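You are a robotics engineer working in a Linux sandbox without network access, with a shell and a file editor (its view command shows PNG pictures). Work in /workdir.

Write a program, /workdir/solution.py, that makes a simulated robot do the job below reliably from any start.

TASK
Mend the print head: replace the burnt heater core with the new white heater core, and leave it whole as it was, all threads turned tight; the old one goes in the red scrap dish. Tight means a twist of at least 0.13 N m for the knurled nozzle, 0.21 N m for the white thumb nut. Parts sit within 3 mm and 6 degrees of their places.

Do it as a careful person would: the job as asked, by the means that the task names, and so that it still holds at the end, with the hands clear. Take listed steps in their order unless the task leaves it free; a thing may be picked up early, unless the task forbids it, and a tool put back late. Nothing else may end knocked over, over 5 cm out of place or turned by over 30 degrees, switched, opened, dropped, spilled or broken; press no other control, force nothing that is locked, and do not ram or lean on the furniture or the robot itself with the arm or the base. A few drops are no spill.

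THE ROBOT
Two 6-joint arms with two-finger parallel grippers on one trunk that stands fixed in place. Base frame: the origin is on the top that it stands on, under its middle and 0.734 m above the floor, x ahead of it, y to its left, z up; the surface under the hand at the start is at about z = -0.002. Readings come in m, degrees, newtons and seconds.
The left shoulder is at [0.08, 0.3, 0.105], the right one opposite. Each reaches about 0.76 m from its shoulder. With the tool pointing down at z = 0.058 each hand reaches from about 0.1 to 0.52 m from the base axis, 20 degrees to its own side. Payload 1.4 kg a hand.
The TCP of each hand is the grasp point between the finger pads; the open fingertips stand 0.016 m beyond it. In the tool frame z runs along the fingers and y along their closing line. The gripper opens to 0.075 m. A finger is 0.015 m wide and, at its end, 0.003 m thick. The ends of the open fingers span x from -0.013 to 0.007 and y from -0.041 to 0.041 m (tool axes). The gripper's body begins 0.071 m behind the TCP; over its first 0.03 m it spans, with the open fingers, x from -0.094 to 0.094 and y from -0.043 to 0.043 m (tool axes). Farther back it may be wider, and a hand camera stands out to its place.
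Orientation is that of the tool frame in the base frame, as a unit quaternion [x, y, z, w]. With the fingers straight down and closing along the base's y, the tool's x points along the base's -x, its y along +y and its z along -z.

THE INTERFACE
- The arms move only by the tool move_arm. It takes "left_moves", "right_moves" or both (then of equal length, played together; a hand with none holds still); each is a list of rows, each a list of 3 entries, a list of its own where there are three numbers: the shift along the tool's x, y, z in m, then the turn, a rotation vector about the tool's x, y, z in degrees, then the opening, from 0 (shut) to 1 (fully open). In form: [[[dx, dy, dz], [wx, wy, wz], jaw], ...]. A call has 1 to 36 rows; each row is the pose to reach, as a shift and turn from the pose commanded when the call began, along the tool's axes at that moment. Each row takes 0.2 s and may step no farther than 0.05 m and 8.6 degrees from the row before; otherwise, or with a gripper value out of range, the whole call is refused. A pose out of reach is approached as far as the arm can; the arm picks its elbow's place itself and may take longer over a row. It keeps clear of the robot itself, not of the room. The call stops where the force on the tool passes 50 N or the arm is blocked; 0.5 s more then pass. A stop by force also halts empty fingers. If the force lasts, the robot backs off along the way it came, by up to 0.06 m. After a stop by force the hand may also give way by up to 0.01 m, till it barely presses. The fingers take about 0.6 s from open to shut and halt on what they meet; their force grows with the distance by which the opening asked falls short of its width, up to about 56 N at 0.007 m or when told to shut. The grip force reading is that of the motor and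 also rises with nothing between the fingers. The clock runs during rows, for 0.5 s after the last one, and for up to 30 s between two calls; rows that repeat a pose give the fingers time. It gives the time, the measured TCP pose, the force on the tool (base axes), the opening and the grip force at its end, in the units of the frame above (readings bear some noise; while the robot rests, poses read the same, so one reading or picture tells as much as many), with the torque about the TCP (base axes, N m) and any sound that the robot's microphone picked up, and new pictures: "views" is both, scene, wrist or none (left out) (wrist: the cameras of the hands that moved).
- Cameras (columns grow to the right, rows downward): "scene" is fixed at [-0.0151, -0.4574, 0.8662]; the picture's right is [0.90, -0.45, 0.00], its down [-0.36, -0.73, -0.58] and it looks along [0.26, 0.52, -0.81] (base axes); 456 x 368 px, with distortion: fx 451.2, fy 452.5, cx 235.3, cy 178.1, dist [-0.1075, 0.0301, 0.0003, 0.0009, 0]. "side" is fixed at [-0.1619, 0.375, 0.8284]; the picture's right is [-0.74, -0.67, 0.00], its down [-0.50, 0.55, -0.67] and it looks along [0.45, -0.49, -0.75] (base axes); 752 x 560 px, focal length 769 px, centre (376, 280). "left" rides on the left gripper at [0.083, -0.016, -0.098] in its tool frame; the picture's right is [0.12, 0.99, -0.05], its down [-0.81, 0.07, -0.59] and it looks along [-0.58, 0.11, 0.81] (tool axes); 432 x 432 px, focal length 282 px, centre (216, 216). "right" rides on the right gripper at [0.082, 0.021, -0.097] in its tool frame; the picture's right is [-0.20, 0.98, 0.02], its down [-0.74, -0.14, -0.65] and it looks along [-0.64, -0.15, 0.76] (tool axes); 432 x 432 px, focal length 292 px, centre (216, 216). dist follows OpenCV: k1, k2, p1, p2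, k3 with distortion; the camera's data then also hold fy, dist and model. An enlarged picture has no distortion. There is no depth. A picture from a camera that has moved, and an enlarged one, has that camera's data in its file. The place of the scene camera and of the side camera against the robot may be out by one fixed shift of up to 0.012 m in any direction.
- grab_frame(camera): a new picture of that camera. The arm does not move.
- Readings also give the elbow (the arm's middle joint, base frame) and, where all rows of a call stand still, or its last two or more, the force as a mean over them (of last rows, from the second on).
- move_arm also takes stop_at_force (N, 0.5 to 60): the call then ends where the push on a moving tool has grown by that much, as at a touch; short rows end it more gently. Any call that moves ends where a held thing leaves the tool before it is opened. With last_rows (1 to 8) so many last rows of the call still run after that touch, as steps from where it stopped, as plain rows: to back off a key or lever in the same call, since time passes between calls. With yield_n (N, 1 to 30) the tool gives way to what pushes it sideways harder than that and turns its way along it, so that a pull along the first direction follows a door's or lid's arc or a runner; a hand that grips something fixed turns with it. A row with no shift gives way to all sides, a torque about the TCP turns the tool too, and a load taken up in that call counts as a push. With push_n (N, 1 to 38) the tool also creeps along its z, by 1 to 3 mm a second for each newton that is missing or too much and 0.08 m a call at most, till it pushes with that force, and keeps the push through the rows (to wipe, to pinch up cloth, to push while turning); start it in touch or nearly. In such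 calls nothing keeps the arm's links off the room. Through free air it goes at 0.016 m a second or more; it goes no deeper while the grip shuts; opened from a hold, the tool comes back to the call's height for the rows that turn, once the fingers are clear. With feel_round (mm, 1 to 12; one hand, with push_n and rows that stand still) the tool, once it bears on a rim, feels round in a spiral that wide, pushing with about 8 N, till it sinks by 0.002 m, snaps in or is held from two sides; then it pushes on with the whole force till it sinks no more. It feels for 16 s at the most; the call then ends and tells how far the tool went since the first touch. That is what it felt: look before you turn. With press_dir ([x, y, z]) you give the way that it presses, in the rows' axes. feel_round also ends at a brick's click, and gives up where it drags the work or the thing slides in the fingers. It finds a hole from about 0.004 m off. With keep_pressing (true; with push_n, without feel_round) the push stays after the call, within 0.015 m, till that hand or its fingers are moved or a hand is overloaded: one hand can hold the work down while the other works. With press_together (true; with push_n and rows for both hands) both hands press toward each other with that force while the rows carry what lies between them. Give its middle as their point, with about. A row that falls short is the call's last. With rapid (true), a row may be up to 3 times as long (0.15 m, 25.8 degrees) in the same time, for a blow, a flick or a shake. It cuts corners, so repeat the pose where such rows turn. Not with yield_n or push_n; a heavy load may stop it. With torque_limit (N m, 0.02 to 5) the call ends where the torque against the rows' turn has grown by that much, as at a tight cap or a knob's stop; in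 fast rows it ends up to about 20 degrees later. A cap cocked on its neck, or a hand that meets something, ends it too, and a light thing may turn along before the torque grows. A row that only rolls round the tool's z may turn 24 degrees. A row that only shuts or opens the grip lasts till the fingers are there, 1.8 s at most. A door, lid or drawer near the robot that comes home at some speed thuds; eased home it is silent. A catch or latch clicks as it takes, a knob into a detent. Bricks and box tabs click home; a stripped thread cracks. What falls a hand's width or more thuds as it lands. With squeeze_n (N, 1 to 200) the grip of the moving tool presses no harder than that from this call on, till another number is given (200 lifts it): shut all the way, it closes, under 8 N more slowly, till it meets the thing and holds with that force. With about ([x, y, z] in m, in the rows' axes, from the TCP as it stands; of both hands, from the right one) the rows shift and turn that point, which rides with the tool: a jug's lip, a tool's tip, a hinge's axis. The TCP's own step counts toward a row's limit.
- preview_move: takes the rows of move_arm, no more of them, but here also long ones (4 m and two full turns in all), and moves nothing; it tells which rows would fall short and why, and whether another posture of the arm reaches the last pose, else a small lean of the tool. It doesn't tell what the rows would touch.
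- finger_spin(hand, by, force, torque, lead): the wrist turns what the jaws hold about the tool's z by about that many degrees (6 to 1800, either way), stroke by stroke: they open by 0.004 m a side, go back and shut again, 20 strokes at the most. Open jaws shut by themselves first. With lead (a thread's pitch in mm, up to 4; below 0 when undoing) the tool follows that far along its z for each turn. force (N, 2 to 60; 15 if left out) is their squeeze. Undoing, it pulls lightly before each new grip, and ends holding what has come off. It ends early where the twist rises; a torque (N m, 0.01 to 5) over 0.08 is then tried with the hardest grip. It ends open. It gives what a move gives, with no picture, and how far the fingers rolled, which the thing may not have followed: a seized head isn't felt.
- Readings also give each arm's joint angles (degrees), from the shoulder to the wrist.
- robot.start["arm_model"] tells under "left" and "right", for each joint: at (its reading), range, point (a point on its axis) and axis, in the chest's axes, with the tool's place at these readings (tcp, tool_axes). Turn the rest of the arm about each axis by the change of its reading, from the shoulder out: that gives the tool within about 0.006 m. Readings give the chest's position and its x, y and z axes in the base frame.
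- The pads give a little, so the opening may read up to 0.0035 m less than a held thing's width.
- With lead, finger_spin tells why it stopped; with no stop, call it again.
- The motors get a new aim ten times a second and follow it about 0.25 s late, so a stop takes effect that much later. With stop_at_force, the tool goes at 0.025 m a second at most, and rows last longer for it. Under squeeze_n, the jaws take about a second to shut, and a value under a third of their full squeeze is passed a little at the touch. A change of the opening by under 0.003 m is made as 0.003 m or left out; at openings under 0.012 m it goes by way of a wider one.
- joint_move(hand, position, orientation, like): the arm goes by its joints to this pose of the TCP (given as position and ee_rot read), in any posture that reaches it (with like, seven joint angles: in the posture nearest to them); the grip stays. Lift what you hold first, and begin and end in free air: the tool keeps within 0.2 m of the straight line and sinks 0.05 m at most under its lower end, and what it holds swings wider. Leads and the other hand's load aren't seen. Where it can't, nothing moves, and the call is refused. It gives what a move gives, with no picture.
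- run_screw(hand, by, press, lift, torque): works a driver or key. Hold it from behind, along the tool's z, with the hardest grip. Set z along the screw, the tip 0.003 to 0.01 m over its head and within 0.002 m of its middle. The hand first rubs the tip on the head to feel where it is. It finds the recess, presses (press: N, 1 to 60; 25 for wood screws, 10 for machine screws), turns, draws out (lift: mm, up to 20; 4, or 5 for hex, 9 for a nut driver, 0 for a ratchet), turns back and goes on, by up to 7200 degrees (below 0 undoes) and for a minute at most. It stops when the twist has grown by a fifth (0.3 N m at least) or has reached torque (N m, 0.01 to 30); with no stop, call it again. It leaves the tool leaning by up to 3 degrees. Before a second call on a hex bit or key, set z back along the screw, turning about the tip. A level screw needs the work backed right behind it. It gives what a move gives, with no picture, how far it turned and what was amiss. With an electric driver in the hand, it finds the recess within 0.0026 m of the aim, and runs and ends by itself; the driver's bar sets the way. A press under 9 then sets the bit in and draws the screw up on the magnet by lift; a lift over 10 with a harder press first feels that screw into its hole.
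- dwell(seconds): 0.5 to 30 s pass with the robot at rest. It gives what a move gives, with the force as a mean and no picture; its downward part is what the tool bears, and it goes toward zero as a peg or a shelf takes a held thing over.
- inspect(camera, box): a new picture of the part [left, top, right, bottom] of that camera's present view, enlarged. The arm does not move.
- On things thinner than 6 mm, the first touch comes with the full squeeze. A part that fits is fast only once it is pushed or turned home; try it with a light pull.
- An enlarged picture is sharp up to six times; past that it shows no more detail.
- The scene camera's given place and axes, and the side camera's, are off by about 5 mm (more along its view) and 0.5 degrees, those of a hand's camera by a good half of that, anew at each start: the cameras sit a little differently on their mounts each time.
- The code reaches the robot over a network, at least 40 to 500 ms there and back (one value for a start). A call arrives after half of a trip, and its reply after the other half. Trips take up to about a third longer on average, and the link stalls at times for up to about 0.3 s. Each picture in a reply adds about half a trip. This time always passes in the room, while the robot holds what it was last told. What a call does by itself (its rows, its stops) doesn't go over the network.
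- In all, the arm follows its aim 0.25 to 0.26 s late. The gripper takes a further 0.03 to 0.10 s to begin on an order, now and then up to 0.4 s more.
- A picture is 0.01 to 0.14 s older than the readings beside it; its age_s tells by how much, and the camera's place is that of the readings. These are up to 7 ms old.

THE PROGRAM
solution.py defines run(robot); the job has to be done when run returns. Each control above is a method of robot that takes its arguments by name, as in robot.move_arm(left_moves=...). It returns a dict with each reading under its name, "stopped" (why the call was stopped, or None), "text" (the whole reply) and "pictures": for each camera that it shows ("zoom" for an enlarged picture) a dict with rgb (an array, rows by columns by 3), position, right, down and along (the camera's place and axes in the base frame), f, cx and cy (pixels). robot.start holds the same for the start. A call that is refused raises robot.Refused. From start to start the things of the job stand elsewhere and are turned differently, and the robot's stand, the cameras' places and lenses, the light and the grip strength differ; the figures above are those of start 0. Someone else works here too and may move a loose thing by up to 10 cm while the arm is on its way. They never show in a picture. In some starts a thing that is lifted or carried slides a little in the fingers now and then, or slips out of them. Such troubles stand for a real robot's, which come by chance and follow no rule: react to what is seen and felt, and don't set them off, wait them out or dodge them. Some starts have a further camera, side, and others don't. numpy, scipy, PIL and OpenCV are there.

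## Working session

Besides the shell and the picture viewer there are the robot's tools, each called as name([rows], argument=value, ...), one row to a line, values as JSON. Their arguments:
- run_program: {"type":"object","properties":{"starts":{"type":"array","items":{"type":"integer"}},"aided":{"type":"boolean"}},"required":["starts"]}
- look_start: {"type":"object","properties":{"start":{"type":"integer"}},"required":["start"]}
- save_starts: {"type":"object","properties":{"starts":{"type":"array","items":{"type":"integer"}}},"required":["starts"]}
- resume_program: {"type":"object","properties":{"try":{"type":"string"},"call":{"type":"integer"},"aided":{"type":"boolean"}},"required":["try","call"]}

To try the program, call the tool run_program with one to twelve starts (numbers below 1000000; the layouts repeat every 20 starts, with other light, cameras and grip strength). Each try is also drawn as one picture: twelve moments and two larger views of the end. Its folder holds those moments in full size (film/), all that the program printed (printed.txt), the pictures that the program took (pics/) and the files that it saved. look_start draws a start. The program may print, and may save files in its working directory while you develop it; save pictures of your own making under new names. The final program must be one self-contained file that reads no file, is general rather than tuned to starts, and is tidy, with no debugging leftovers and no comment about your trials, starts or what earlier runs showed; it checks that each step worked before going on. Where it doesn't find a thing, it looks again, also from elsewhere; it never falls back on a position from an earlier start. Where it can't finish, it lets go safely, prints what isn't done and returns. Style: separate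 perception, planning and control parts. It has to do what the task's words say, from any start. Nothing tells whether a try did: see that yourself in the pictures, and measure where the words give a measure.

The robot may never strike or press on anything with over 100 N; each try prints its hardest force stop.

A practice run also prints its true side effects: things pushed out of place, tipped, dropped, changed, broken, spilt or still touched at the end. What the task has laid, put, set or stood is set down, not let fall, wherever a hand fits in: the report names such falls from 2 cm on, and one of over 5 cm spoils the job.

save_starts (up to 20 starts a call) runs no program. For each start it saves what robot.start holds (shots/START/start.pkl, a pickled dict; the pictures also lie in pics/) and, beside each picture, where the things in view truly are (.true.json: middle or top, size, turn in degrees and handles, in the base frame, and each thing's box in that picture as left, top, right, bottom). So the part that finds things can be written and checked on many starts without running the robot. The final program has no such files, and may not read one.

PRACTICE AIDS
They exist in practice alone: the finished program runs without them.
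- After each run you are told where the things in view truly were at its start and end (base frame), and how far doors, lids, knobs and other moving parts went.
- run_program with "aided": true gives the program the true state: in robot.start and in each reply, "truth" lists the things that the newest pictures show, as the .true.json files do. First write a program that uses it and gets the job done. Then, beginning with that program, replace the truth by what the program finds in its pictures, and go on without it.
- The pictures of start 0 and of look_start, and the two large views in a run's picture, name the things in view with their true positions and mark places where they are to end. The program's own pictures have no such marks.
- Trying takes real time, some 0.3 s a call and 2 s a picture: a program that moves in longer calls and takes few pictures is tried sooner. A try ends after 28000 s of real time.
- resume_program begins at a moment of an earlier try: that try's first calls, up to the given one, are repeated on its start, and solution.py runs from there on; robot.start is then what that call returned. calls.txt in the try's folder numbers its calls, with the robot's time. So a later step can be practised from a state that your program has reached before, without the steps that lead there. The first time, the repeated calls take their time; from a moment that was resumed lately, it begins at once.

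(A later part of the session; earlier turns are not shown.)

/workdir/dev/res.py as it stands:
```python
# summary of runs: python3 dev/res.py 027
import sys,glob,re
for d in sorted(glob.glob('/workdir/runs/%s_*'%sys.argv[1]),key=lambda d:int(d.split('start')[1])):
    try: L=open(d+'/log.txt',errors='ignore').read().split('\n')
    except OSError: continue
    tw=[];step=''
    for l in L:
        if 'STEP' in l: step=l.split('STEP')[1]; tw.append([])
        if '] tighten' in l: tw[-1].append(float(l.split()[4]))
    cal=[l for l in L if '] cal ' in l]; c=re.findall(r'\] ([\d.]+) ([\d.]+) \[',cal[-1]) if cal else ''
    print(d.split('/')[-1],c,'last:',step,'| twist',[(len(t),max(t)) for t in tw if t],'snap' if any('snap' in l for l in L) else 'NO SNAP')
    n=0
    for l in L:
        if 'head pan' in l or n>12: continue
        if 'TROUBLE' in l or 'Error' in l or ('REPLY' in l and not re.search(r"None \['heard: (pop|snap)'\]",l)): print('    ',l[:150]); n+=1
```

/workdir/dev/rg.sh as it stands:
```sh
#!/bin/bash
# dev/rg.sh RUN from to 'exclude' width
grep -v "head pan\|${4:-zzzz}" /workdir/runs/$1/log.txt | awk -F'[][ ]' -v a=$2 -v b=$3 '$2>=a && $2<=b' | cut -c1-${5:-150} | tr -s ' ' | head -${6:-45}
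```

run_program(starts=[317,417,437,457,401,406,411,412,414,415,416,418])

```text
start 317: the program ran to its end; ended at 1225 s after 654 calls; force stops 0; side effects: none; picture: runs/031_start317/film.png
truly, at the start (base frame, m): white heater core middle [0.371, -0.001, 0.001], turned 163.0 degrees; black fan duct middle [0.292, -0.003, 0.088], turned -79.0 degrees; silicone cover middle [0.289, 0.009, 0.092], turned -79.0 degrees; white thumb nut middle [0.296, -0.029, 0.101], turned -178.0 degrees; red scrap dish top [0.198, -0.111, -0.001], turned -169.0 degrees; fan bracket middle [0.328, 0.346, 0.005], turned 15.0 degrees; yellow thumb nut middle [0.253, 0.215, 0.002], turned -122.0 degrees; yellow thumb nut middle [0.212, 0.307, 0.002], turned -66.0 degrees; blue heat sink middle [0.232, 0.392, 0.009], turned -73.0 degrees; blue heat sink middle [0.218, 0.439, 0.009], turned -73.0 degrees; control board leaflet middle [0.516, 0.529, 0.128], turned -79.0 degrees; heat sink strip middle [0.21, 0.462, -0.001], turned -73.0 degrees; blue heat sink middle [0.204, 0.486, 0.009], turned -73.0 degrees; red scrap dish middle [0.198, -0.111, 0.006], turned -169.0 degrees; print head leaflet middle [0.551, 0.009, 0.128], turned -78.0 degrees; blue heat sink middle [0.19, 0.533, 0.009], turned -73.0 degrees
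truly, at the end (base frame, m): white heater core middle [0.29, 0.009, 0.084], turned -174.0 degrees; black fan duct middle [0.293, -0.003, 0.089], turned -80.0 degrees; knurled nozzle middle [0.289, 0.009, 0.099], turned -11.0 degrees; silicone cover middle [0.289, 0.009, 0.092], turned -79.0 degrees; white thumb nut middle [0.296, -0.029, 0.101], turned -60.0 degrees; burnt heater core middle [0.201, -0.114, 0.006], turned -100.0 degrees; red scrap dish top [0.198, -0.111, -0.001], turned -169.0 degrees; red scrap dish middle [0.198, -0.111, 0.006], turned -169.0 degrees; yellow thumb nut middle [0.253, 0.215, 0.002], turned -122.0 degrees; print head leaflet middle [0.551, 0.009, 0.128], turned -78.0 degrees

start 417: the program ran to its end; ended at 1369 s after 686 calls; force stops 0; side effects: none; picture: runs/031_start417/film.png
truly, at the start (base frame, m): white heater core middle [0.371, -0.001, 0.001], turned 163.0 degrees; black fan duct middle [0.292, -0.003, 0.088], turned -79.0 degrees; silicone cover middle [0.289, 0.009, 0.092], turned -79.0 degrees; white thumb nut middle [0.296, -0.029, 0.101], turned -178.0 degrees; red scrap dish top [0.198, -0.111, -0.001], turned -169.0 degrees; fan bracket middle [0.328, 0.346, 0.005], turned 15.0 degrees; yellow thumb nut middle [0.253, 0.215, 0.002], turned -122.0 degrees; yellow thumb nut middle [0.212, 0.307, 0.002], turned -66.0 degrees; blue heat sink middle [0.232, 0.392, 0.009], turned -73.0 degrees; blue heat sink middle [0.218, 0.439, 0.009], turned -73.0 degrees; control board leaflet middle [0.516, 0.529, 0.128], turned -79.0 degrees; heat sink strip middle [0.21, 0.462, -0.001], turned -73.0 degrees; blue heat sink middle [0.204, 0.486, 0.009], turned -73.0 degrees; red scrap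 dish middle [0.198, -0.111, 0.006], turned -169.0 degrees; print head leaflet middle [0.551, 0.009, 0.128], turned -78.0 degrees; blue heat sink middle [0.19, 0.533, 0.009], turned -73.0 degrees
truly, at the end (base frame, m): white heater core middle [0.289, 0.009, 0.084], turned 111.0 degrees; black fan duct middle [0.292, -0.003, 0.089], turned -79.0 degrees; knurled nozzle middle [0.289, 0.009, 0.099], turned -24.0 degrees; silicone cover middle [0.289, 0.009, 0.092], turned -77.0 degrees; white thumb nut middle [0.296, -0.029, 0.101], turned -35.0 degrees; burnt heater core middle [0.201, -0.111, 0.006], turned -58.0 degrees; red scrap dish top [0.198, -0.111, -0.001], turned -169.0 degrees; red scrap dish middle [0.198, -0.111, 0.006], turned -169.0 degrees; yellow thumb nut middle [0.253, 0.215, 0.002], turned -122.0 degrees; print head leaflet middle [0.551, 0.009, 0.128], turned -78.0 degrees

start 437: the program ran to its end; ended at 1085 s after 612 calls; force stops 0; side effects: none; picture: runs/031_start437/film.png
truly, at the start (base frame, m): white heater core middle [0.371, -0.001, 0.001], turned 163.0 degrees; black fan duct middle [0.292, -0.003, 0.088], turned -79.0 degrees; knurled nozzle middle [0.289, 0.009, 0.1], turned 170.0 degrees; silicone cover middle [0.289, 0.009, 0.092], turned -79.0 degrees; white thumb nut middle [0.296, -0.029, 0.101], turned -178.0 degrees; red scrap dish top [0.198, -0.111, -0.001], turned -169.0 degrees; fan bracket middle [0.328, 0.346, 0.005], turned 15.0 degrees; yellow thumb nut middle [0.253, 0.215, 0.002], turned -122.0 degrees; blue heat sink middle [0.232, 0.392, 0.009], turned -73.0 degrees; blue heat sink middle [0.218, 0.439, 0.009], turned -73.0 degrees; control board leaflet middle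 [0.516, 0.529, 0.128], turned -79.0 degrees; heat sink strip middle [0.21, 0.462, -0.001], turned -73.0 degrees; red scrap dish middle [0.198, -0.111, 0.006], turned -169.0 degrees; print head leaflet middle [0.551, 0.009, 0.128], turned -78.0 degrees
truly, at the end (base frame, m): white heater core middle [0.289, 0.009, 0.084], turned 66.0 degrees; black fan duct middle [0.292, -0.003, 0.089], turned -80.0 degrees; knurled nozzle middle [0.289, 0.009, 0.099], turned -83.0 degrees; silicone cover middle [0.289, 0.009, 0.092], turned -64.0 degrees; white thumb nut middle [0.296, -0.029, 0.101], turned -28.0 degrees; burnt heater core middle [0.198, -0.113, 0.006], turned -85.0 degrees; red scrap dish top [0.198, -0.111, -0.001], turned -169.0 degrees; red scrap dish middle [0.198, -0.111, 0.006], turned -169.0 degrees; yellow thumb nut middle [0.253, 0.215, 0.002], turned -122.0 degrees; print head leaflet middle [0.551, 0.009, 0.128], turned -78.0 degrees

start 457: the program ran to its end; ended at 1354 s after 668 calls; force stops 0; side effects: none; picture: runs/031_start457/film.png
truly, at the start (base frame, m): white heater core middle [0.371, -0.001, 0.001], turned 163.0 degrees; black fan duct middle [0.292, -0.003, 0.088], turned -79.0 degrees; knurled nozzle middle [0.289, 0.009, 0.1], turned 170.0 degrees; silicone cover middle [0.289, 0.009, 0.092], turned -79.0 degrees; white thumb nut middle [0.296, -0.029, 0.101], turned -178.0 degrees; red scrap dish top [0.198, -0.111, -0.001], turned -169.0 degrees; fan bracket middle [0.328, 0.346, 0.005], turned 15.0 degrees; yellow thumb nut middle [0.253, 0.215, 0.002], turned -122.0 degrees; yellow thumb nut middle [0.212, 0.307, 0.002], turned -66.0 degrees; blue heat sink middle [0.232, 0.392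, 0.009], turned -73.0 degrees; control board leaflet middle [0.516, 0.529, 0.128], turned -79.0 degrees; heat sink strip middle [0.21, 0.462, -0.001], turned -73.0 degrees; red scrap dish middle [0.198, -0.111, 0.006], turned -169.0 degrees; print head leaflet middle [0.551, 0.009, 0.128], turned -78.0 degrees
truly, at the end (base frame, m): white heater core middle [0.289, 0.009, 0.084], turned -159.0 degrees; black fan duct middle [0.293, -0.003, 0.089], turned -79.0 degrees; knurled nozzle middle [0.289, 0.009, 0.099], turned -27.0 degrees; silicone cover middle [0.289, 0.009, 0.092], turned -49.0 degrees; white thumb nut middle [0.296, -0.029, 0.101], turned -33.0 degrees; burnt heater core middle [0.201, -0.113, 0.006], turned -84.0 degrees; red scrap dish top [0.198, -0.111, -0.001], turned -169.0 degrees; red scrap dish middle [0.198, -0.111, 0.006], turned -169.0 degrees; print head leaflet middle [0.551, 0.009, 0.128], turned -78.0 degrees

start 401: the program ran to its end; ended at 1077 s after 570 calls; force stops 0; side effects: none; picture: runs/031_start401/film.png
truly, at the start (base frame, m): white heater core middle [0.306, 0.015, -0.001], turned -44.0 degrees; black fan duct middle [0.208, -0.076, 0.076], turned -101.0 degrees; knurled nozzle middle [0.21, -0.064, 0.086], turned -171.0 degrees; silicone cover middle [0.21, -0.064, 0.079], turned -101.0 degrees; white thumb nut middle [0.202, -0.101, 0.087], turned -101.0 degrees; red scrap dish top [0.174, -0.195, -0.003], turned -103.0 degrees; fan bracket middle [0.379, 0.226, 0.002], turned 2.0 degrees; yellow thumb nut middle [0.257, 0.278, 0.0], turned -90.0 degrees; print head leaflet middle [0.516, -0.156, 0.119], turned -96.0 degrees; control board leaflet middle [0.588, 0.316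, 0.119], turned -101.0 degrees; silica bead jar middle [0.415, -0.485, 0.049], turned -65.0 degrees; blue heat sink middle [0.222, 0.372, 0.006], turned -106.0 degrees; blue heat sink middle [0.208, 0.327, 0.006], turned -106.0 degrees; stepper driver middle [0.347, 0.479, -0.002], turned -134.0 degrees; heat sink strip middle [0.227, 0.395, -0.003], turned -106.0 degrees; blue heat sink middle [0.235, 0.417, 0.006], turned -106.0 degrees
truly, at the end (base frame, m): white heater core middle [0.209, -0.065, 0.072], turned 66.0 degrees; black fan duct middle [0.208, -0.076, 0.076], turned -101.0 degrees; knurled nozzle middle [0.21, -0.064, 0.085], turned -45.0 degrees; silicone cover middle [0.21, -0.064, 0.079], turned -98.0 degrees; white thumb nut middle [0.202, -0.101, 0.087], turned 55.0 degrees; burnt heater core middle [0.173, -0.195, 0.003], turned 153.0 degrees; red scrap dish top [0.174, -0.195, -0.003], turned -103.0 degrees; yellow thumb nut middle [0.257, 0.278, 0.0], turned -90.0 degrees; fan bracket middle [0.379, 0.226, 0.002], turned 2.0 degrees; blue heat sink middle [0.208, 0.327, 0.006], turned -106.0 degrees; blue heat sink middle [0.222, 0.372, 0.006], turned -106.0 degrees; blue heat sink middle [0.235, 0.417, 0.006], turned -106.0 degrees; control board leaflet middle [0.588, 0.316, 0.119], turned -101.0 degrees; heat sink strip middle [0.227, 0.395, -0.003], turned -106.0 degrees; yellow thumb nut middle [0.201, 0.204, 0.0], turned -86.0 degrees; red scrap dish middle [0.174, -0.195, 0.004], turned -103.0 degrees

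start 406: the program ran to its end; ended at 1233 s after 629 calls; force stops 0; side effects: none; picture: runs/031_start406/film.png
truly, at the start (base frame, m): white heater core middle [0.3, 0.053, 0.0], turned 83.0 degrees; black fan duct middle [0.233, -0.031, 0.075], turned -84.0 degrees; knurled nozzle middle [0.231, -0.02, 0.085], turned -84.0 degrees; silicone cover middle [0.231, -0.02, 0.078], turned -84.0 degrees; white thumb nut middle [0.234, -0.056, 0.086], turned -84.0 degrees; red scrap dish top [0.155, -0.123, -0.002], turned 6.0 degrees; control board leaflet middle [0.48, 0.446, 0.119], turned -84.0 degrees; fan bracket middle [0.259, 0.231, 0.003], turned 41.0 degrees; blue heat sink middle [0.185, 0.342, 0.007], turned -87.0 degrees; yellow thumb nut middle [0.182, 0.265, 0.001], turned -72.0 degrees; silica bead jar middle [0.508, -0.433, 0.05], turned 15.0 degrees; blue heat sink middle [0.183, 0.388, 0.007], turned -87.0 degrees; red scrap dish middle [0.155, -0.123, 0.005], turned 6.0 degrees; print head leaflet middle [0.48, -0.089, 0.119], turned -94.0 degrees; heat sink strip middle [0.18, 0.41, -0.002], turned -87.0 degrees; blue heat sink middle [0.18, 0.433, 0.007], turned -87.0 degrees
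truly, at the end (base frame, m): white heater core middle [0.231, -0.02, 0.072], turned 25.0 degrees; black fan duct middle [0.233, -0.032, 0.075], turned -84.0 degrees; knurled nozzle middle [0.231, -0.02, 0.085], turned 3.0 degrees; silicone cover middle [0.231, -0.02, 0.078], turned 4.0 degrees; white thumb nut middle [0.234, -0.056, 0.086], turned 51.0 degrees; burnt heater core middle [0.155, -0.122, 0.004], turned 159.0 degrees; red scrap dish top [0.155, -0.123, -0.002], turned 6.0 degrees; control board leaflet middle [0.48, 0.446, 0.119], turned -84.0 degrees; fan bracket middle [0.259, 0.231, 0.003], turned 41.0 degrees; red scrap dish middle [0.155, -0.123, 0.005], turned 6.0 degrees; blue heat sink middle [0.185, 0.342, 0.007], turned -87.0 degrees; print head leaflet middle [0.48, -0.089, 0.119], turned -94.0 degrees; yellow thumb nut middle [0.182, 0.265, 0.001], turned -72.0 degrees; blue heat sink middle [0.183, 0.388, 0.007], turned -87.0 degrees; blue heat sink middle [0.18, 0.433, 0.007], turned -87.0 degrees; heat sink strip middle [0.18, 0.41, -0.002], turned -87.0 degrees

start 411: the program ran to its end; ended at 1167 s after 634 calls; force stops 0; side effects: none; picture: runs/031_start411/film.png
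truly, at the start (base frame, m): white heater core middle [0.18, 0.04, 0.004], turned 103.0 degrees; black fan duct middle [0.257, -0.094, 0.086], turned -85.0 degrees; silicone cover middle [0.256, -0.081, 0.089], turned -85.0 degrees; white thumb nut middle [0.259, -0.119, 0.098], turned -85.0 degrees; red scrap dish top [0.144, -0.139, 0.002], turned 44.0 degrees; control board leaflet middle [0.512, 0.386, 0.133], turned -84.0 degrees; fan bracket middle [0.31, 0.211, 0.007], turned 11.0 degrees; stepper driver middle [0.312, 0.46, 0.004], turned -114.0 degrees; print head leaflet middle [0.536, -0.089, 0.133], turned -95.0 degrees; blue heat sink middle [0.159, 0.281, 0.012], turned -86.0 degrees; blue heat sink middle [0.156, 0.328, 0.012], turned -86.0 degrees; red honeycomb divider middle [0.568, -0.501, 0.158], turned 23.0 degrees; heat sink strip middle [0.152, 0.351, 0.002], turned -86.0 degrees; yellow thumb nut middle [0.23, 0.107, 0.005], turned -96.0 degrees; yellow thumb nut middle [0.138, 0.21, 0.005], turned -67.0 degrees; red scrap dish middle [0.144, -0.139, 0.008], turned 44.0 degrees
truly, at the end (base frame, m): white heater core middle [0.256, -0.082, 0.082], turned 142.0 degrees; black fan duct middle [0.257, -0.094, 0.086], turned -85.0 degrees; knurled nozzle middle [0.256, -0.081, 0.096], turned 101.0 degrees; silicone cover middle [0.256, -0.081, 0.089], turned 142.0 degrees; white thumb nut middle [0.259, -0.119, 0.098], turned -81.0 degrees; burnt heater core middle [0.143, -0.139, 0.008], turned -166.0 degrees; red scrap dish top [0.144, -0.139, 0.002], turned 44.0 degrees; control board leaflet middle [0.512, 0.386, 0.133], turned -84.0 degrees; fan bracket middle [0.31, 0.211, 0.007], turned 11.0 degrees; blue heat sink middle [0.159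, 0.281, 0.012], turned -86.0 degrees; blue heat sink middle [0.156, 0.328, 0.012], turned -86.0 degrees; stepper driver middle [0.312, 0.46, 0.004], turned -114.0 degrees; heat sink strip middle [0.152, 0.351, 0.002], turned -86.0 degrees; red scrap dish middle [0.144, -0.139, 0.008], turned 44.0 degrees; yellow thumb nut middle [0.23, 0.107, 0.005], turned -96.0 degrees; stepper driver middle [0.288, 0.526, 0.004], turned -83.0 degrees

start 412: the program ran to its end; ended at 1400 s after 626 calls; force stops 0; side effects: none; picture: runs/031_start412/film.png
truly, at the start (base frame, m): white heater core middle [0.249, 0.092, 0.0], turned 77.0 degrees; black fan duct middle [0.218, -0.095, 0.072], turned -98.0 degrees; silicone cover middle [0.219, -0.084, 0.075], turned -98.0 degrees; white thumb nut middle [0.215, -0.119, 0.083], turned -164.0 degrees; red scrap dish top [0.092, -0.099, -0.002], turned -121.0 degrees; print head leaflet middle [0.473, -0.244, 0.11], turned -90.0 degrees; control board leaflet middle [0.56, 0.301, 0.11], turned -98.0 degrees; stepper driver middle [0.397, 0.42, -0.001], turned -59.0 degrees; stepper driver middle [0.341, 0.438, -0.001], turned -74.0 degrees; fan bracket middle [0.345, 0.155, 0.002], turned -43.0 degrees; blue heat sink middle [0.239, 0.285, 0.006], turned -92.0 degrees; blue heat sink middle [0.241, 0.329, 0.006], turned -92.0 degrees; heat sink strip middle [0.24, 0.352, -0.003], turned -92.0 degrees; blue heat sink middle [0.242, 0.374, 0.006], turned -92.0 degrees; yellow thumb nut middle [0.232, 0.143, 0.0], turned -84.0 degrees; red scrap dish middle [0.092, -0.099, 0.004], turned -121.0 degrees
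truly, at the end (base frame, m): white heater core middle [0.22, -0.084, 0.069], turned 49.0 degrees; black fan duct middle [0.219, -0.095, 0.072], turned -98.0 degrees; silicone cover middle [0.219, -0.084, 0.075], turned -173.0 degrees; white thumb nut middle [0.215, -0.119, 0.082], turned -41.0 degrees; burnt heater core middle [0.093, -0.103, 0.003], turned 138.0 degrees; red scrap dish top [0.092, -0.099, -0.002], turned -121.0 degrees; blue heat sink middle [0.239, 0.285, 0.006], turned -92.0 degrees; blue heat sink middle [0.241, 0.329, 0.006], turned -92.0 degrees; blue heat sink middle [0.242, 0.374, 0.006], turned -92.0 degrees; control board leaflet middle [0.56, 0.301, 0.11], turned -98.0 degrees; heat sink strip middle [0.24, 0.352, -0.003], turned -92.0 degrees; stepper driver middle [0.341, 0.438, -0.001], turned -74.0 degrees; stepper driver middle [0.397, 0.42, -0.001], turned -59.0 degrees; fan bracket middle [0.345, 0.155, 0.002], turned -43.0 degrees; red scrap dish middle [0.092, -0.099, 0.004], turned -121.0 degrees; yellow thumb nut middle [0.232, 0.143, 0.0], turned -84.0 degrees

start 414: the program ran to its end; ended at 1115 s after 592 calls; force stops 0; side effects: none; picture: runs/031_start414/film.png
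truly, at the start (base frame, m): white heater core middle [0.275, 0.005, 0.006], turned -43.0 degrees; black fan duct middle [0.285, -0.091, 0.092], turned -93.0 degrees; knurled nozzle middle [0.285, -0.078, 0.103], turned -93.0 degrees; silicone cover middle [0.285, -0.078, 0.096], turned -93.0 degrees; white thumb nut middle [0.282, -0.117, 0.106], turned 59.0 degrees; red scrap dish top [0.188, -0.089, 0.004], turned 164.0 degrees; print head leaflet middle [0.523, -0.2, 0.141], turned -110.0 degrees; blue heat sink middle [0.307, 0.344, 0.014], turned -60.0 degrees; yellow thumb nut middle [0.318, 0.241, 0.007], turned -101.0 degrees; fan bracket middle [0.411, 0.179, 0.009], turned 24.0 degrees; blue heat sink middle [0.283, 0.386, 0.014], turned -60.0 degrees; heat sink strip middle [0.269, 0.406, 0.003], turned -60.0 degrees; blue heat sink middle [0.259, 0.428, 0.014], turned -60.0 degrees; yellow thumb nut middle [0.279, 0.143, 0.007], turned -70.0 degrees; control board leaflet middle [0.633, 0.371, 0.141], turned -93.0 degrees; red scrap dish middle [0.188, -0.089, 0.012], turned 164.0 degrees
truly, at the end (base frame, m): white heater core middle [0.285, -0.078, 0.089], turned -83.0 degrees; black fan duct middle [0.284, -0.091, 0.093], turned -93.0 degrees; knurled nozzle middle [0.285, -0.078, 0.103], turned -57.0 degrees; silicone cover middle [0.285, -0.078, 0.096], turned -61.0 degrees; white thumb nut middle [0.282, -0.117, 0.105], turned 22.0 degrees; burnt heater core middle [0.189, -0.09, 0.01], turned -80.0 degrees; red scrap dish top [0.188, -0.089, 0.004], turned 164.0 degrees; blue heat sink middle [0.307, 0.344, 0.014], turned -60.0 degrees; yellow thumb nut middle [0.318, 0.241, 0.007], turned -101.0 degrees; blue heat sink middle [0.283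, 0.386, 0.014], turned -60.0 degrees; blue heat sink middle [0.259, 0.428, 0.014], turned -60.0 degrees; heat sink strip middle [0.269, 0.406, 0.003], turned -60.0 degrees; fan bracket middle [0.411, 0.179, 0.009], turned 24.0 degrees; yellow thumb nut middle [0.279, 0.143, 0.007], turned -70.0 degrees; red scrap dish middle [0.188, -0.089, 0.012], turned 164.0 degrees; print head leaflet middle [0.523, -0.2, 0.141], turned -110.0 degrees

start 415: the program ran to its end; ended at 1139 s after 591 calls; force stops 0; side effects: none; picture: runs/031_start415/film.png
truly, at the start (base frame, m): white heater core middle [0.293, 0.01, 0.004], turned 132.0 degrees; black fan duct middle [0.243, -0.142, 0.078], turned -93.0 degrees; silicone cover middle [0.243, -0.131, 0.081], turned -93.0 degrees; white thumb nut middle [0.241, -0.167, 0.09], turned 145.0 degrees; red scrap dish top [0.127, -0.132, 0.002], turned -18.0 degrees; control board leaflet middle [0.57, 0.287, 0.121], turned -93.0 degrees; stepper driver middle [0.423, 0.43, 0.003], turned -123.0 degrees; stepper driver middle [0.317, 0.423, 0.003], turned -84.0 degrees; print head leaflet middle [0.469, -0.2, 0.121], turned -105.0 degrees; blue heat sink middle [0.226, 0.348, 0.01], turned -107.0 degrees; blue heat sink middle [0.213, 0.304, 0.01], turned -107.0 degrees; fan bracket middle [0.354, 0.114, 0.006], turned -36.0 degrees; yellow thumb nut middle [0.239, 0.193, 0.004], turned -110.0 degrees; silica bead jar middle [0.326, -0.508, 0.054], turned 170.0 degrees; heat sink strip middle [0.204, 0.283, 0.001], turned -107.0 degrees; blue heat sink middle [0.199, 0.26, 0.01], turned -107.0 degrees
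truly, at the end (base frame, m): white heater core middle [0.243, -0.131, 0.075], turned -89.0 degrees; black fan duct middle [0.243, -0.143, 0.079], turned -93.0 degrees; knurled nozzle middle [0.243, -0.131, 0.088], turned -177.0 degrees; silicone cover middle [0.243, -0.131, 0.081], turned 88.0 degrees; white thumb nut middle [0.241, -0.167, 0.089], turned -99.0 degrees; burnt heater core middle [0.12, -0.134, 0.007], turned -156.0 degrees; red scrap dish top [0.127, -0.132, 0.002], turned -18.0 degrees; blue heat sink middle [0.226, 0.348, 0.01], turned -107.0 degrees; blue heat sink middle [0.213, 0.304, 0.01], turned -107.0 degrees; control board leaflet middle [0.57, 0.287, 0.121], turned -93.0 degrees; blue heat sink middle [0.199, 0.26, 0.01], turned -107.0 degrees; stepper driver middle [0.317, 0.423, 0.003], turned -84.0 degrees; heat sink strip middle [0.204, 0.283, 0.001], turned -107.0 degrees; yellow thumb nut middle [0.239, 0.193, 0.004], turned -110.0 degrees; blue heat sink middle [0.185, 0.216, 0.01], turned -107.0 degrees; print head leaflet middle [0.469, -0.2, 0.121], turned -105.0 degrees

start 416: the program ran to its end; ended at 1284 s after 612 calls; force stops 0; side effects: none; picture: runs/031_start416/film.png
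truly, at the start (base frame, m): white heater core middle [0.409, 0.086, 0.004], turned -34.0 degrees; black fan duct middle [0.375, 0.18, 0.093], turned -167.0 degrees; silicone cover middle [0.387, 0.184, 0.096], turned -167.0 degrees; white thumb nut middle [0.348, 0.175, 0.107], turned -110.0 degrees; red scrap dish top [0.296, 0.242, 0.001], turned 113.0 degrees; red scrap dish middle [0.296, 0.242, 0.008], turned 113.0 degrees; print head leaflet middle [0.407, -0.087, 0.128], turned -172.0 degrees; yellow thumb nut middle [0.64, 0.25, 0.004], turned -176.0 degrees; yellow thumb nut middle [0.686, 0.312, 0.004], turned 152.0 degrees; blue heat sink middle [0.744, 0.358, 0.012], turned 158.0 degrees; fan bracket middle [0.73, 0.162, 0.007], turned -85.0 degrees; blue heat sink middle [0.79, 0.339, 0.012], turned 158.0 degrees; heat sink strip middle [0.814, 0.332, 0.001], turned 158.0 degrees
truly, at the end (base frame, m): white heater core middle [0.387, 0.184, 0.089], turned -112.0 degrees; black fan duct middle [0.374, 0.18, 0.093], turned -167.0 degrees; knurled nozzle middle [0.387, 0.184, 0.104], turned -1.0 degrees; silicone cover middle [0.387, 0.184, 0.096], turned -166.0 degrees; white thumb nut middle [0.348, 0.175, 0.106], turned 175.0 degrees; burnt heater core middle [0.298, 0.24, 0.008], turned -71.0 degrees; red scrap dish top [0.296, 0.242, 0.001], turned 113.0 degrees; print head leaflet middle [0.407, -0.087, 0.128], turned -172.0 degrees; red scrap dish middle [0.296, 0.242, 0.008], turned 113.0 degrees

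start 418: the program ran to its end; ended at 1201 s after 584 calls; force stops 0; side effects: none; picture: runs/031_start418/film.png
truly, at the start (base frame, m): white heater core middle [0.171, -0.024, 0.002], turned 79.0 degrees; black fan duct middle [0.222, -0.091, 0.078], turned -97.0 degrees; silicone cover middle [0.223, -0.079, 0.081], turned -97.0 degrees; white thumb nut middle [0.218, -0.116, 0.091], turned -123.0 degrees; red scrap dish top [0.312, 0.011, 0.0], turned 5.0 degrees; print head leaflet middle [0.503, -0.198, 0.118], turned -105.0 degrees; stepper driver middle [0.374, 0.429, 0.001], turned -87.0 degrees; control board leaflet middle [0.573, 0.308, 0.118], turned -97.0 degrees; fan bracket middle [0.377, 0.151, 0.005], turned -45.0 degrees; blue heat sink middle [0.248, 0.369, 0.009], turned -120.0 degrees; blue heat sink middle [0.272, 0.41, 0.009], turned -120.0 degrees; blue heat sink middle [0.225, 0.329, 0.009], turned -120.0 degrees; heat sink strip middle [0.235, 0.35, 0.0], turned -120.0 degrees; stepper driver middle [0.323, 0.452, 0.001], turned -88.0 degrees; blue heat sink middle [0.202, 0.289, 0.009], turned -120.0 degrees; yellow thumb nut middle [0.225, 0.207, 0.003], turned -97.0 degrees
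truly, at the end (base frame, m): white heater core middle [0.223, -0.079, 0.075], turned 4.0 degrees; black fan duct middle [0.223, -0.091, 0.079], turned -97.0 degrees; silicone cover middle [0.223, -0.079, 0.081], turned -110.0 degrees; white thumb nut middle [0.218, -0.116, 0.089], turned -96.0 degrees; red scrap dish top [0.312, 0.011, 0.0], turned 5.0 degrees; blue heat sink middle [0.225, 0.329, 0.009], turned -120.0 degrees; blue heat sink middle [0.248, 0.369, 0.009], turned -120.0 degrees; blue heat sink middle [0.202, 0.289, 0.009], turned -120.0 degrees; blue heat sink middle [0.272, 0.41, 0.009], turned -120.0 degrees; heat sink strip middle [0.235, 0.35, 0.0], turned -120.0 degrees; control board leaflet middle [0.573, 0.308, 0.118], turned -97.0 degrees; yellow thumb nut middle [0.225, 0.207, 0.003], turned -97.0 degrees; stepper driver middle [0.374, 0.429, 0.001], turned -87.0 degrees; stepper driver middle [0.323, 0.452, 0.001], turned -88.0 degrees; fan bracket middle [0.377, 0.151, 0.005], turned -45.0 degrees; yellow thumb nut middle [0.233, 0.153, 0.003], turned -79.0 degrees
```

```bash
cd /workdir; rm -rf old/src_v4; cp -r src old/src_v4; python3 dev/res.py 031 | cut -c1-170
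```

```text
031_start317 [('98.96', '108.84')] last:  fit the nut | twist [(4, 0.39), (8, 0.49)] snap
031_start401 [('94.22', '95.32')] last:  fit the nut | twist [(5, 0.37), (5, 0.41)] snap
     [300 p79] TROUBLE the nozzle is not where it was ['install', 'fetch', 'pick_up', 'look_again']
031_start406 [('91.82', '92.88')] last:  fit the nut | twist [(6, 0.34), (5, 0.4)] snap
     [408 p107] TROUBLE the cover is not where it was ['install', 'fetch', 'pick_up', 'look_again']
031_start411 [('95.19', '101.45')] last:  fit the nut | twist [(25, 0.3), (15, 0.44)] snap
     [413 p103] TROUBLE the cover is not where it was ['install', 'fetch', 'pick_up', 'look_again']
     [595 p150] REPLY move_arm stopped in row 15 (right hand): the held thing left the tool; the commanded pose is now the measured one ['stopped in row 15
     [604 p152] REPLY move_arm stopped in row 8 (right hand): the held thing left the tool; the commanded pose is now the measured one ['stopped in row 8 (
031_start412 [('88.24', '88.75')] last:  fit the nut | twist [(7, 0.39), (5, 0.4)] snap
     [392 p110] TROUBLE the cover does not go on ['install', 'put_on', 'slide_on']
     [438 p122] TROUBLE the cover does not go on ['install', 'put_on', 'slide_on']
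031_start414 [('96.77', '107.46')] last:  fit the nut | twist [(16, 0.32), (4, 0.4)] snap
     [570 p148] REPLY move_arm stopped in row 13 (right hand): the held thing left the tool; the commanded pose is now the measured one ['stopped in row 13
031_start415 [('91.76', '92.43')] last:  fit the nut | twist [(8, 0.34), (9, 0.42)] snap
     [289 p78] TROUBLE the nozzle is not where it was ['install', 'fetch', 'pick_up', 'look_again']
031_start416 [('100.48', '110.42')] last:  fit the nut | twist [(4, 0.33), (2, 0.46)] snap
     [129 p39] REPLY move_arm stopped in row 6 (left hand): the held thing left the tool; the commanded pose is now the measured one ['stopped in row 6 (le
     [129 p39] TROUBLE a move was cut short (stopped in row 6 (left hand): the held thing left the tool; the commanded pose is now the measured one) ['remo
     [149 p44] TROUBLE something is in the way of the hand ['remove', 'take', 'pick_up', 'settle']
031_start417 [('98.51', '108.20')] last:  fit the nut | twist [(3, 0.35), (4, 0.41)] snap
     [655 p169] REPLY move_arm stopped in row 9 (left hand): the held thing left the tool; the commanded pose is now the measured one ['stopped in row 9 (l
     [663 p171] REPLY move_arm stopped in row 8 (left hand): the held thing left the tool; the commanded pose is now the measured one ['stopped in row 8 (l
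031_start418 [('93.33', '94.25')] last:  fit the nut | twist [(19, 0.25), (6, 0.43)] snap
     [305 p85] TROUBLE the nozzle is not where it was ['install', 'fetch', 'pick_up', 'look_again']
     [564 p156] REPLY move_arm stopped in row 10 (right hand): the held thing left the tool; the commanded pose is now the measured one ['stopped in row 10
031_start437 [('98.79', '108.63')] last:  fit the nut | twist [(3, 0.33), (3, 0.4)] snap
     [589 p163] REPLY move_arm stopped in row 9 (left hand): the held thing left the tool; the commanded pose is now the measured one ['stopped in row 9 (l
031_start457 [('98.99', '108.77')] last:  fit the nut | twist [(19, 0.32), (6, 0.42)] snap
     [638 p173] REPLY move_arm stopped in row 8 (left hand): the held thing left the tool; the commanded pose is now the measured one ['stopped in row 8 (l
```

```bash
cd /workdir && dev/rg.sh 031_start412 368 500 'route\|head \|fetch\|best cost\|spot' 150 60; echo; dev/rg.sh 031_start416 120 160 'route' 150 40
```

```text
[368 p102] fit cover 1.00 0.94 [ 0.85 0.84 -1.2 0. 0. 0. ] 0
[370 p103] fit cover 0.98 0.96 [ 0.13 -0.2 0.3 0. 0. 0. ] 0
[373 p104] fit cover 0.97 0.95 [0.01 0.55 0.48 0. 0. 0. ] 0
[375 p105] fit cover 0.98 0.95 [-0.02 -0.14 0.14 0. 0. 0. ] 0
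[378 p106] fit cover 0.87 0.92 [-0.33 -0.14 0.15 -0.08 -0.18 0. ] 0
[381 p108] fit cover 0.84 0.91 [-0.08 -0.03 0.08 -0.08 -0.11 0. ] 1
[381 p108] hover [-1.62 0.35 6.94 -0.46 0.39 -0.16] bias [ 0. 0.34 -0.31 -0.63 0.26 0.04]
[385 p110] fit cover 0.82 0.89 [ 0.04 -0.01 0. -0.04 0.12 0. ] 0
[385 p110] hover [ 0.41 0.22 0.07 -0.27 0.29 -0.05] bias [ 0.06 0.43 -0.48 -0.6 0.37 0.05]
[386 p110] slide 21.29 [ 0.36 -1.04 21.02 -0.08 0.18 0.1 ] [-2.3 -2.2 -2.3]
[387 p110] slide 16.04 [ 0.85 -0.2 16.97 -0.04 0.03 0.2 ] [-0.3 0.2 0. ]
[388 p110] slide 10.78 [ 0.27 -0.54 12.27 -0.03 0.03 0.2 ] [-0.5 0. -0.5]
[389 p110] slide 5.52 [-0.43 -0.81 9.86 -0.02 0.03 0.1 ] [-0.3 0. 3.1]
[390 p110] slide 5.52 [-1.05 -0.29 9.5 0.18 -0.07 0.1 ] [-1.9 -3.9 2.4]
[391 p110] slide 5.52 [-0.87 -0.61 9.47 0.43 -0.33 0.09] [0.7 0.4 4.3]
[392 p110] slide 5.52 [-0.75 -0.53 9.18 0.57 -0.29 0.09] [-2.5 -3.8 4.7]
[392 p110] TROUBLE the cover does not go on ['install', 'put_on', 'slide_on']
[401 p111] set down cover [-0.34 0.41 0.77 0.15 0.03 -0.23]
[406 p112] fit cover 1.00 0.95 [ 0.73 0.73 -1.11 0. 0. -0. ] 0
[408 p113] fit cover 0.98 0.96 [-0.18 -0.02 0.8 0. 0. -0. ] 0
[412 p114] fit cover 0.97 0.95 [-0.95 1.06 0.15 0. 0. 0. ] 0
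[416 p115] fit cover 0.97 0.95 [ 0.39 -0.54 -0. 0. 0. 0. ] 0
[419 p116] fit cover 0.88 0.92 [-0.4 -0. 0.17 -0.07 -0.52 0. ] 0
[422 p118] fit cover 0.81 0.91 [-0.19 -0.06 0.07 -0.1 -1.22 0. ] 0
[422 p118] hover [-1.29 -1.55 7.66 0.76 0.38 -0.23] bias [-0.47 0.47 -0.74 -0.66 0.18 -0.1 ]
[428 p120] fit cover 0.79 0.89 [ 0.07 0.02 -0.29 -0.16 -1.15 0. ] 0
[428 p120] hover [ 0.64 -1.21 0.78 0.89 0.48 0.15] bias [ 0.18 0.43 -0.71 -0.73 0.09 -0.11]
[431 p122] fit cover 0.79 0.90 [-0.02 0.05 -0.14 -0.09 -0.86 0. ] 0
[431 p122] hover [-0.2 -0.06 -0.17 0.77 0.6 0.1 ] bias [-0.18 0.54 -0.62 -0.65 0.06 -0. ]
[432 p122] slide 21.29 [-0.34 -0.3 21.57 -0.03 0.23 -0.08] [-1.5 -3.4 -2.8]
[433 p122] slide 16.04 [ 0.39 -0.2 17.71 0.06 0.16 -0.23] [-0.2 -0.2 0.8]
[434 p122] slide 10.78 [ 0.42 -0.05 12.02 0.07 0.16 -0.23] [ 0.2 -0.2 1. ]
[435 p122] slide 5.52 [ 0.52 -0.04 10.57 0.25 0.03 -0.23] [1. 0.8 4.3]
[436 p122] slide 5.52 [ 0.63 -0.27 10.35 0.67 -0.15 -0.22] [-1.1 -0.8 4.4]
[437 p122] slide 5.52 [-0.02 0.38 10.39 0.7 -0.29 0.1 ] [-1. -1.8 5.1]
[438 p122] slide 5.52 [ 0.24 0.2 10.23 0.6 -0.63 0.1 ] [-0.1 -0.3 6.2]
[438 p122] TROUBLE the cover does not go on ['install', 'put_on', 'slide_on']
[447 p123] set down cover [ 0.3 -0.25 2.35 0.43 -0.2 -0.01]
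[452 p124] fit cover 1.00 0.95 [-0.88 0.87 -1.41 0. -0. 0. ] 0
[454 p125] fit cover 0.97 0.96 [ 0.1 0.07 0.13 0. -0. 0. ] 0
[457 p126] fit cover 0.98 0.95 [ 0.18 -0.3 0.67 0. -0. -0. ] 0
[460 p127] fit cover 0.87 0.91 [-0.53 0.06 -0.51 -0.04 -0.03 0. ] 0
[463 p129] fit cover 0.86 0.91 [ 0.22 0.02 -0.18 -0.02 0.02 0. ] 0
[463 p129] hover [ 0.47 -0.31 8.61 0.15 0.16 0.49] bias [ 0.12 0.49 -0.57 -0.22 -0.07 0.11]
[469 p131] fit cover 0.81 0.89 [ 0.07 -0.01 -0.15 0.03 -0.03 0. ] 0
[469 p131] hover [ 0.67 0.08 0.77 -0.12 -0.11 0.11] bias [ 0.38 0.32 -0.28 -0.17 -0.15 0.1 ]
[473 p133] fit cover 0.79 0.89 [ 0.04 0.01 -0.06 0.06 0.1 0. ] 0
[473 p133] hover [ 0.11 -0.27 0.3 -0.22 0.06 -0.04] bias [ 0.43 0.24 -0.38 -0.17 -0.15 0.06]
[474 p133] slide 21.29 [-0.22 -1.13 21.49 -0.12 0.08 0.07] [-0.5 -0.2 -0.7]
[475 p133] slide 16.04 [-0.01 -0.18 18.65 0.03 -0.13 0.18] [-0.4 0.3 1.3]
[476 p133] slide 10.78 [ 0.03 -0.45 12.74 -0.09 -0.04 0.07] [-0.1 0.5 -0.1]
[477 p133] slide 5.52 [ 0.06 0.08 8.07 0.15 -0.11 0.07] [0.4 0.3 0.4]
[478 p133] slide 0.26 [ 0.01 0.35 1.17 0.03 -0.02 0.07] [0.8 0.2 0.8]
[479 p133] slide -5.00 [ 0.13 0.32 0.59 0.37 -0.08 0.07] [1.8 0.9 6.6]
[483 p134] fit cover 0.94 0.93 [ 0. 0. 0.26 0.03 0. -0. ] 0
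[491 p135] push 6 [ 0.8 -0.09 0.68 -0.14 -0.17 0.06] [-0.2 0.7 5.3]
[492 p135] push 10 [ 1.2 -0.07 0.3 -0.25 -0.28 0.17] [-0.1 0.9 9.8]
[493 p135] push 14 [ 1.29 0.54 0.23 -0.12 -0.39 0.06] [-0.4 0.8 13.4]
[494 p135] REPLY move_arm None ['heard: snap']
[494 p135] push 18 [ 1.2 0.77 -1.06 -0.23 -0.4 0.05] [-0.7 -1.5 14.5]

[123 p37] pull 7 5.19
[124 p37] pull 15 13.97
[126 p38] fit nut 0.77 0.67 [ 0.43 0.05 0.04 0.01 0.09 -0. ] 0
[126 p38] best cost 0.00 lean 0.24 q [ -7.43 21.84 103.05 53.51 86.65 1.37]
[128 p39] spot 0.72 1.00
[129 p39] REPLY move_arm stopped in row 6 (left hand): the held thing left the tool; the commanded pose is now the measured one ['stopped in row 6 (le
[129 p39] TROUBLE a move was cut short (stopped in row 6 (left hand): the held thing left the tool; the commanded pose is now the measured one) ['remo
[135 p40] peaks [8.15]
[135 p40] guess [410. 317.5]
[136 p41] fit nut 0.61 0.61 [ 0.24 -0.52 0.07 0. -0. -4.72] 90
[136 p41] fit nut 0.35 0.56 [-1.81 0.18 -0.17 0. -0. 2.18] 50
[136 p41] fit nut 0.65 0.68 [ 0.26 -0.38 -0.13 -0. -0. 0. ] 0
[136 p41] fit nut 0.74 0.67 [-0.69 -0.43 -0.22 0. -0. -0. ] 180
[136 p41] best cost 134.00 lean 30.00 q [-17.63 47.48 74.62 79.12 65.79 42.51]
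[138 p42] fit nut 1.00 0.87 [ 0.3 -1.21 -0.26 0. -0. 0. ] 180
[138 p42] fetch 0.93 [405.93 315.39 12.67] level -1.06 moved [-0.81 -0.8 -0.26 0. -0. 0. ]
[140 p43] fit nut 0.84 0.80 [ 0.23 -0.35 -0.6 0. -0. -0. ] 180
[140 p43] fetch 0.82 [406.21 315.95 12.07] level -1.06 moved [ 0.28 0.56 -0.6 0. -0. -0. ]
[146 p44] fit nut 0.84 0.71 [-0.1 -0.72 -1.19 0. -0. -0. ] 180
[146 p44] fetch 0.77 [406.11 315.24 10.88] level -1.06 moved [-0.1 -0.72 -1.19 0. -0. -0. ]
[149 p44] TROUBLE something is in the way of the hand ['remove', 'take', 'pick_up', 'settle']
[153 p44] best cost 139.20 lean 36.00 q [ -13.97 25.22 100.74 60.89 51.3 -102.48]
[155 p45] fit nut 0.85 0.83 [ 0.38 0.37 0.13 -0. -0. -0. ] 180
[155 p45] fetch 0.84 [406.1 314.36 11.01] level -1.06 moved [-0.01 -0.87 0.13 -0. -0. -0. ]
[157 p46] fit nut 0.55 0.82 [ 0.31 0.22 -0.07 -0. -0. -0. ] 180
[157 p46] fetch 0.67 [406.94 311.74 10.94] level -1.06 moved [ 0.84 -2.63 -0.07 -0. -0. -0. ]
```

View /workdir/runs/031_start418/film.png

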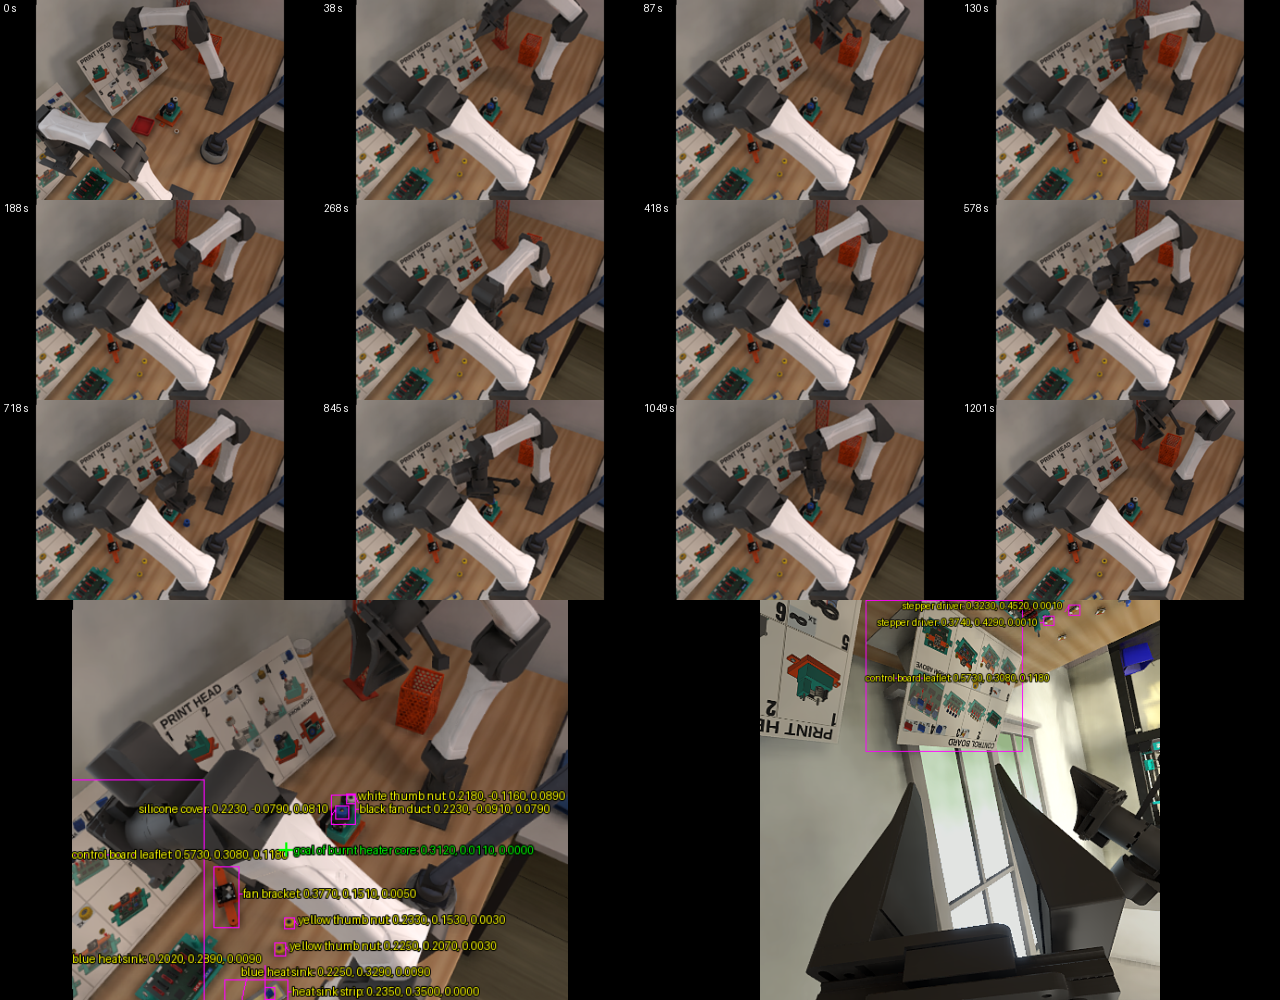

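```bash
cd /workdir && cat dev/e1.py; grep CHECKPOINT runs/031_start412/log.txt | tail -4; grep CHECKPOINT runs/030_start313/log.txt | tail -4; dev/rg.sh 031_start418 0 480 zz 400 1000 | grep tighten | cut -c1-110
```

```text
def main(robot):
    job = restore(robot, '/workdir/runs/025_start12/ck_10.pkl'); w = job.worker; arm, world = w.arm, w.world; arm.take(robot.start)
    name = 'nozzle'
    for k, (tip, dx) in enumerate(((2.3, 0), (0.3, 0), (4.3, 0), (2.3, 3), (2.3, -3))):
        HANDLING[name] = HANDLING[name]._replace(tip=tip)
        grasp = w.plan.pinch_on(name, world.seat(name), 60, 0) @ frame((dx, 0, 0))
        if k == 0: w.reach_seated(name, grasp)
        else: w.turn_back(name, 60, 0); w.line_up(name, grasp)
        arm.settle(arm.goal, 0.5)
        w.close_on(name, 200); show(arm, 'grip'); T = []
        w.eye.shoot(world.corners(name, world.seat(name)), 14)
        for i in range(14):
            w.turn(name, -5); T.append(arm.twist())
        log('RES', tip, dx, (np.array(T) * 100).round(), np.mean(T[4:]), arm.lag(), arm.opening)
[290 p82] CHECKPOINT 9 call 290 t 615.30
[366 p101] CHECKPOINT 10 call 366 t 794.90
[498 p136] CHECKPOINT 11 call 498 t 1082.20
[525 p145] CHECKPOINT 12 call 525 t 1140.60
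[316 p88] CHECKPOINT 9 call 316 t 527.40
[399 p109] CHECKPOINT 10 call 399 t 694.60
[498 p137] CHECKPOINT 11 call 498 t 854.00
[527 p148] CHECKPOINT 12 call 527 t 899.30
[387 p109] tighten 97.21 0.12 [ 0.12 -0.02 0.11] [ 0.28 -0.56 0.09 -0.47 0.16 1.33] [ 0.6 0.2 -0.5]
[388 p109] tighten 89.21 0.20 [-0.08 0.11 0.22] [ 0.18 -0.56 0. -0.12 0.11 1.82] [ 0.1 -1.2 0. ]
[389 p109] tighten 84.25 0.11 [0.08 0.03 0.12] [-0.22 -0.19 0.11 -0.16 -0.06 1.2 ] [-0.5 -1.8 -0.8]
[390 p109] tighten 76.24 0.17 [-0.01 0.1 0.14] [-0.5 0.3 0.13 -0.08 -0.18 1.9 ] [ 0.3 -0.6 -0.5]
[391 p109] tighten 69.51 0.19 [ 0.11 -0.06 0.2 ] [-0.21 0.1 0.18 -0.28 0.12 1.85] [-2.5 -2.6 0.3]
[392 p109] tighten 64.15 0.21 [0. 0.03 0.23] [-0.45 0.83 0.43 0.02 0.16 1.87] [1.4 1.9 0.6]
[393 p109] tighten 59.61 0.19 [ 0.01 -0.04 0.2 ] [-0.49 0.67 0.3 -0.01 0.27 1.83] [-0.6 -1.2 -0.1]
[394 p109] tighten 54.18 0.25 [ 0.08 -0.04 0.23] [-0.51 0.72 0.26 -0.1 0.29 2.44] [-0.4 -2.1 0.4]
[395 p109] tighten 51.18 0.25 [ 0.05 -0.13 0.26] [-0.4 0.8 0.26 0.17 0.05 2.32] [-1.2 -1.1 -0.1]
[396 p109] tighten 48.17 0.25 [ 0.02 -0.04 0.26] [-0.16 0.73 0.21 0.07 0.25 2.21] [-1. -1.6 -0.3]
[397 p109] tighten 45.16 0.24 [-0.02 0.13 0.22] [-0.14 0.62 0.11 0.24 0.07 2.36] [-0.7 -1.6 1.1]
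[398 p109] tighten 41.90 0.24 [0. 0.11 0.2 ] [-0.11 0.52 0.12 0.32 -0.04 2.6 ] [-0.5 -0.4 0.3]
[399 p109] tighten 38.89 0.18 [0.02 0.07 0.19] [-0.16 1.04 -0.01 -0.01 -0.09 1.79] [ 0.1 -0.8 -0.2]
[400 p109] tighten 33.08 0.15 [0. 0.22 0.11] [-0.12 0.93 0.01 0.04 -0.23 1.83] [ 0. -1. -0.5]
[401 p109] tighten 25.38 0.19 [-0.05 0.01 0.18] [ 0.05 1.02 -0.04 -0.15 -0.29 2.04] [-0.8 -0.9 0.1]
[402 p109] tighten 20.08 0.19 [ 0.06 -0.01 0.18] [ 0.08 0.53 -0.01 -0.19 0.08 2.02] [-0.5 -2.1 -0.1]
[403 p109] tighten 14.75 0.20 [0.08 0.15 0.17] [-0.1 0.28 0.08 -0.14 -0.05 2.18] [-1.1 -2.1 0.3]
[404 p109] tighten 9.65 0.18 [0.04 0.13 0.2 ] [-0.01 0.03 0.05 -0. -0.12 1.73] [-0.1 -0.2 0.1]
[405 p109] tighten 3.88 0.22 [0.1 0.2 0.22] [-0.17 0. 0.07 -0.23 -0.03 2.13] [ 0.8 -1.7 -0.9]
```

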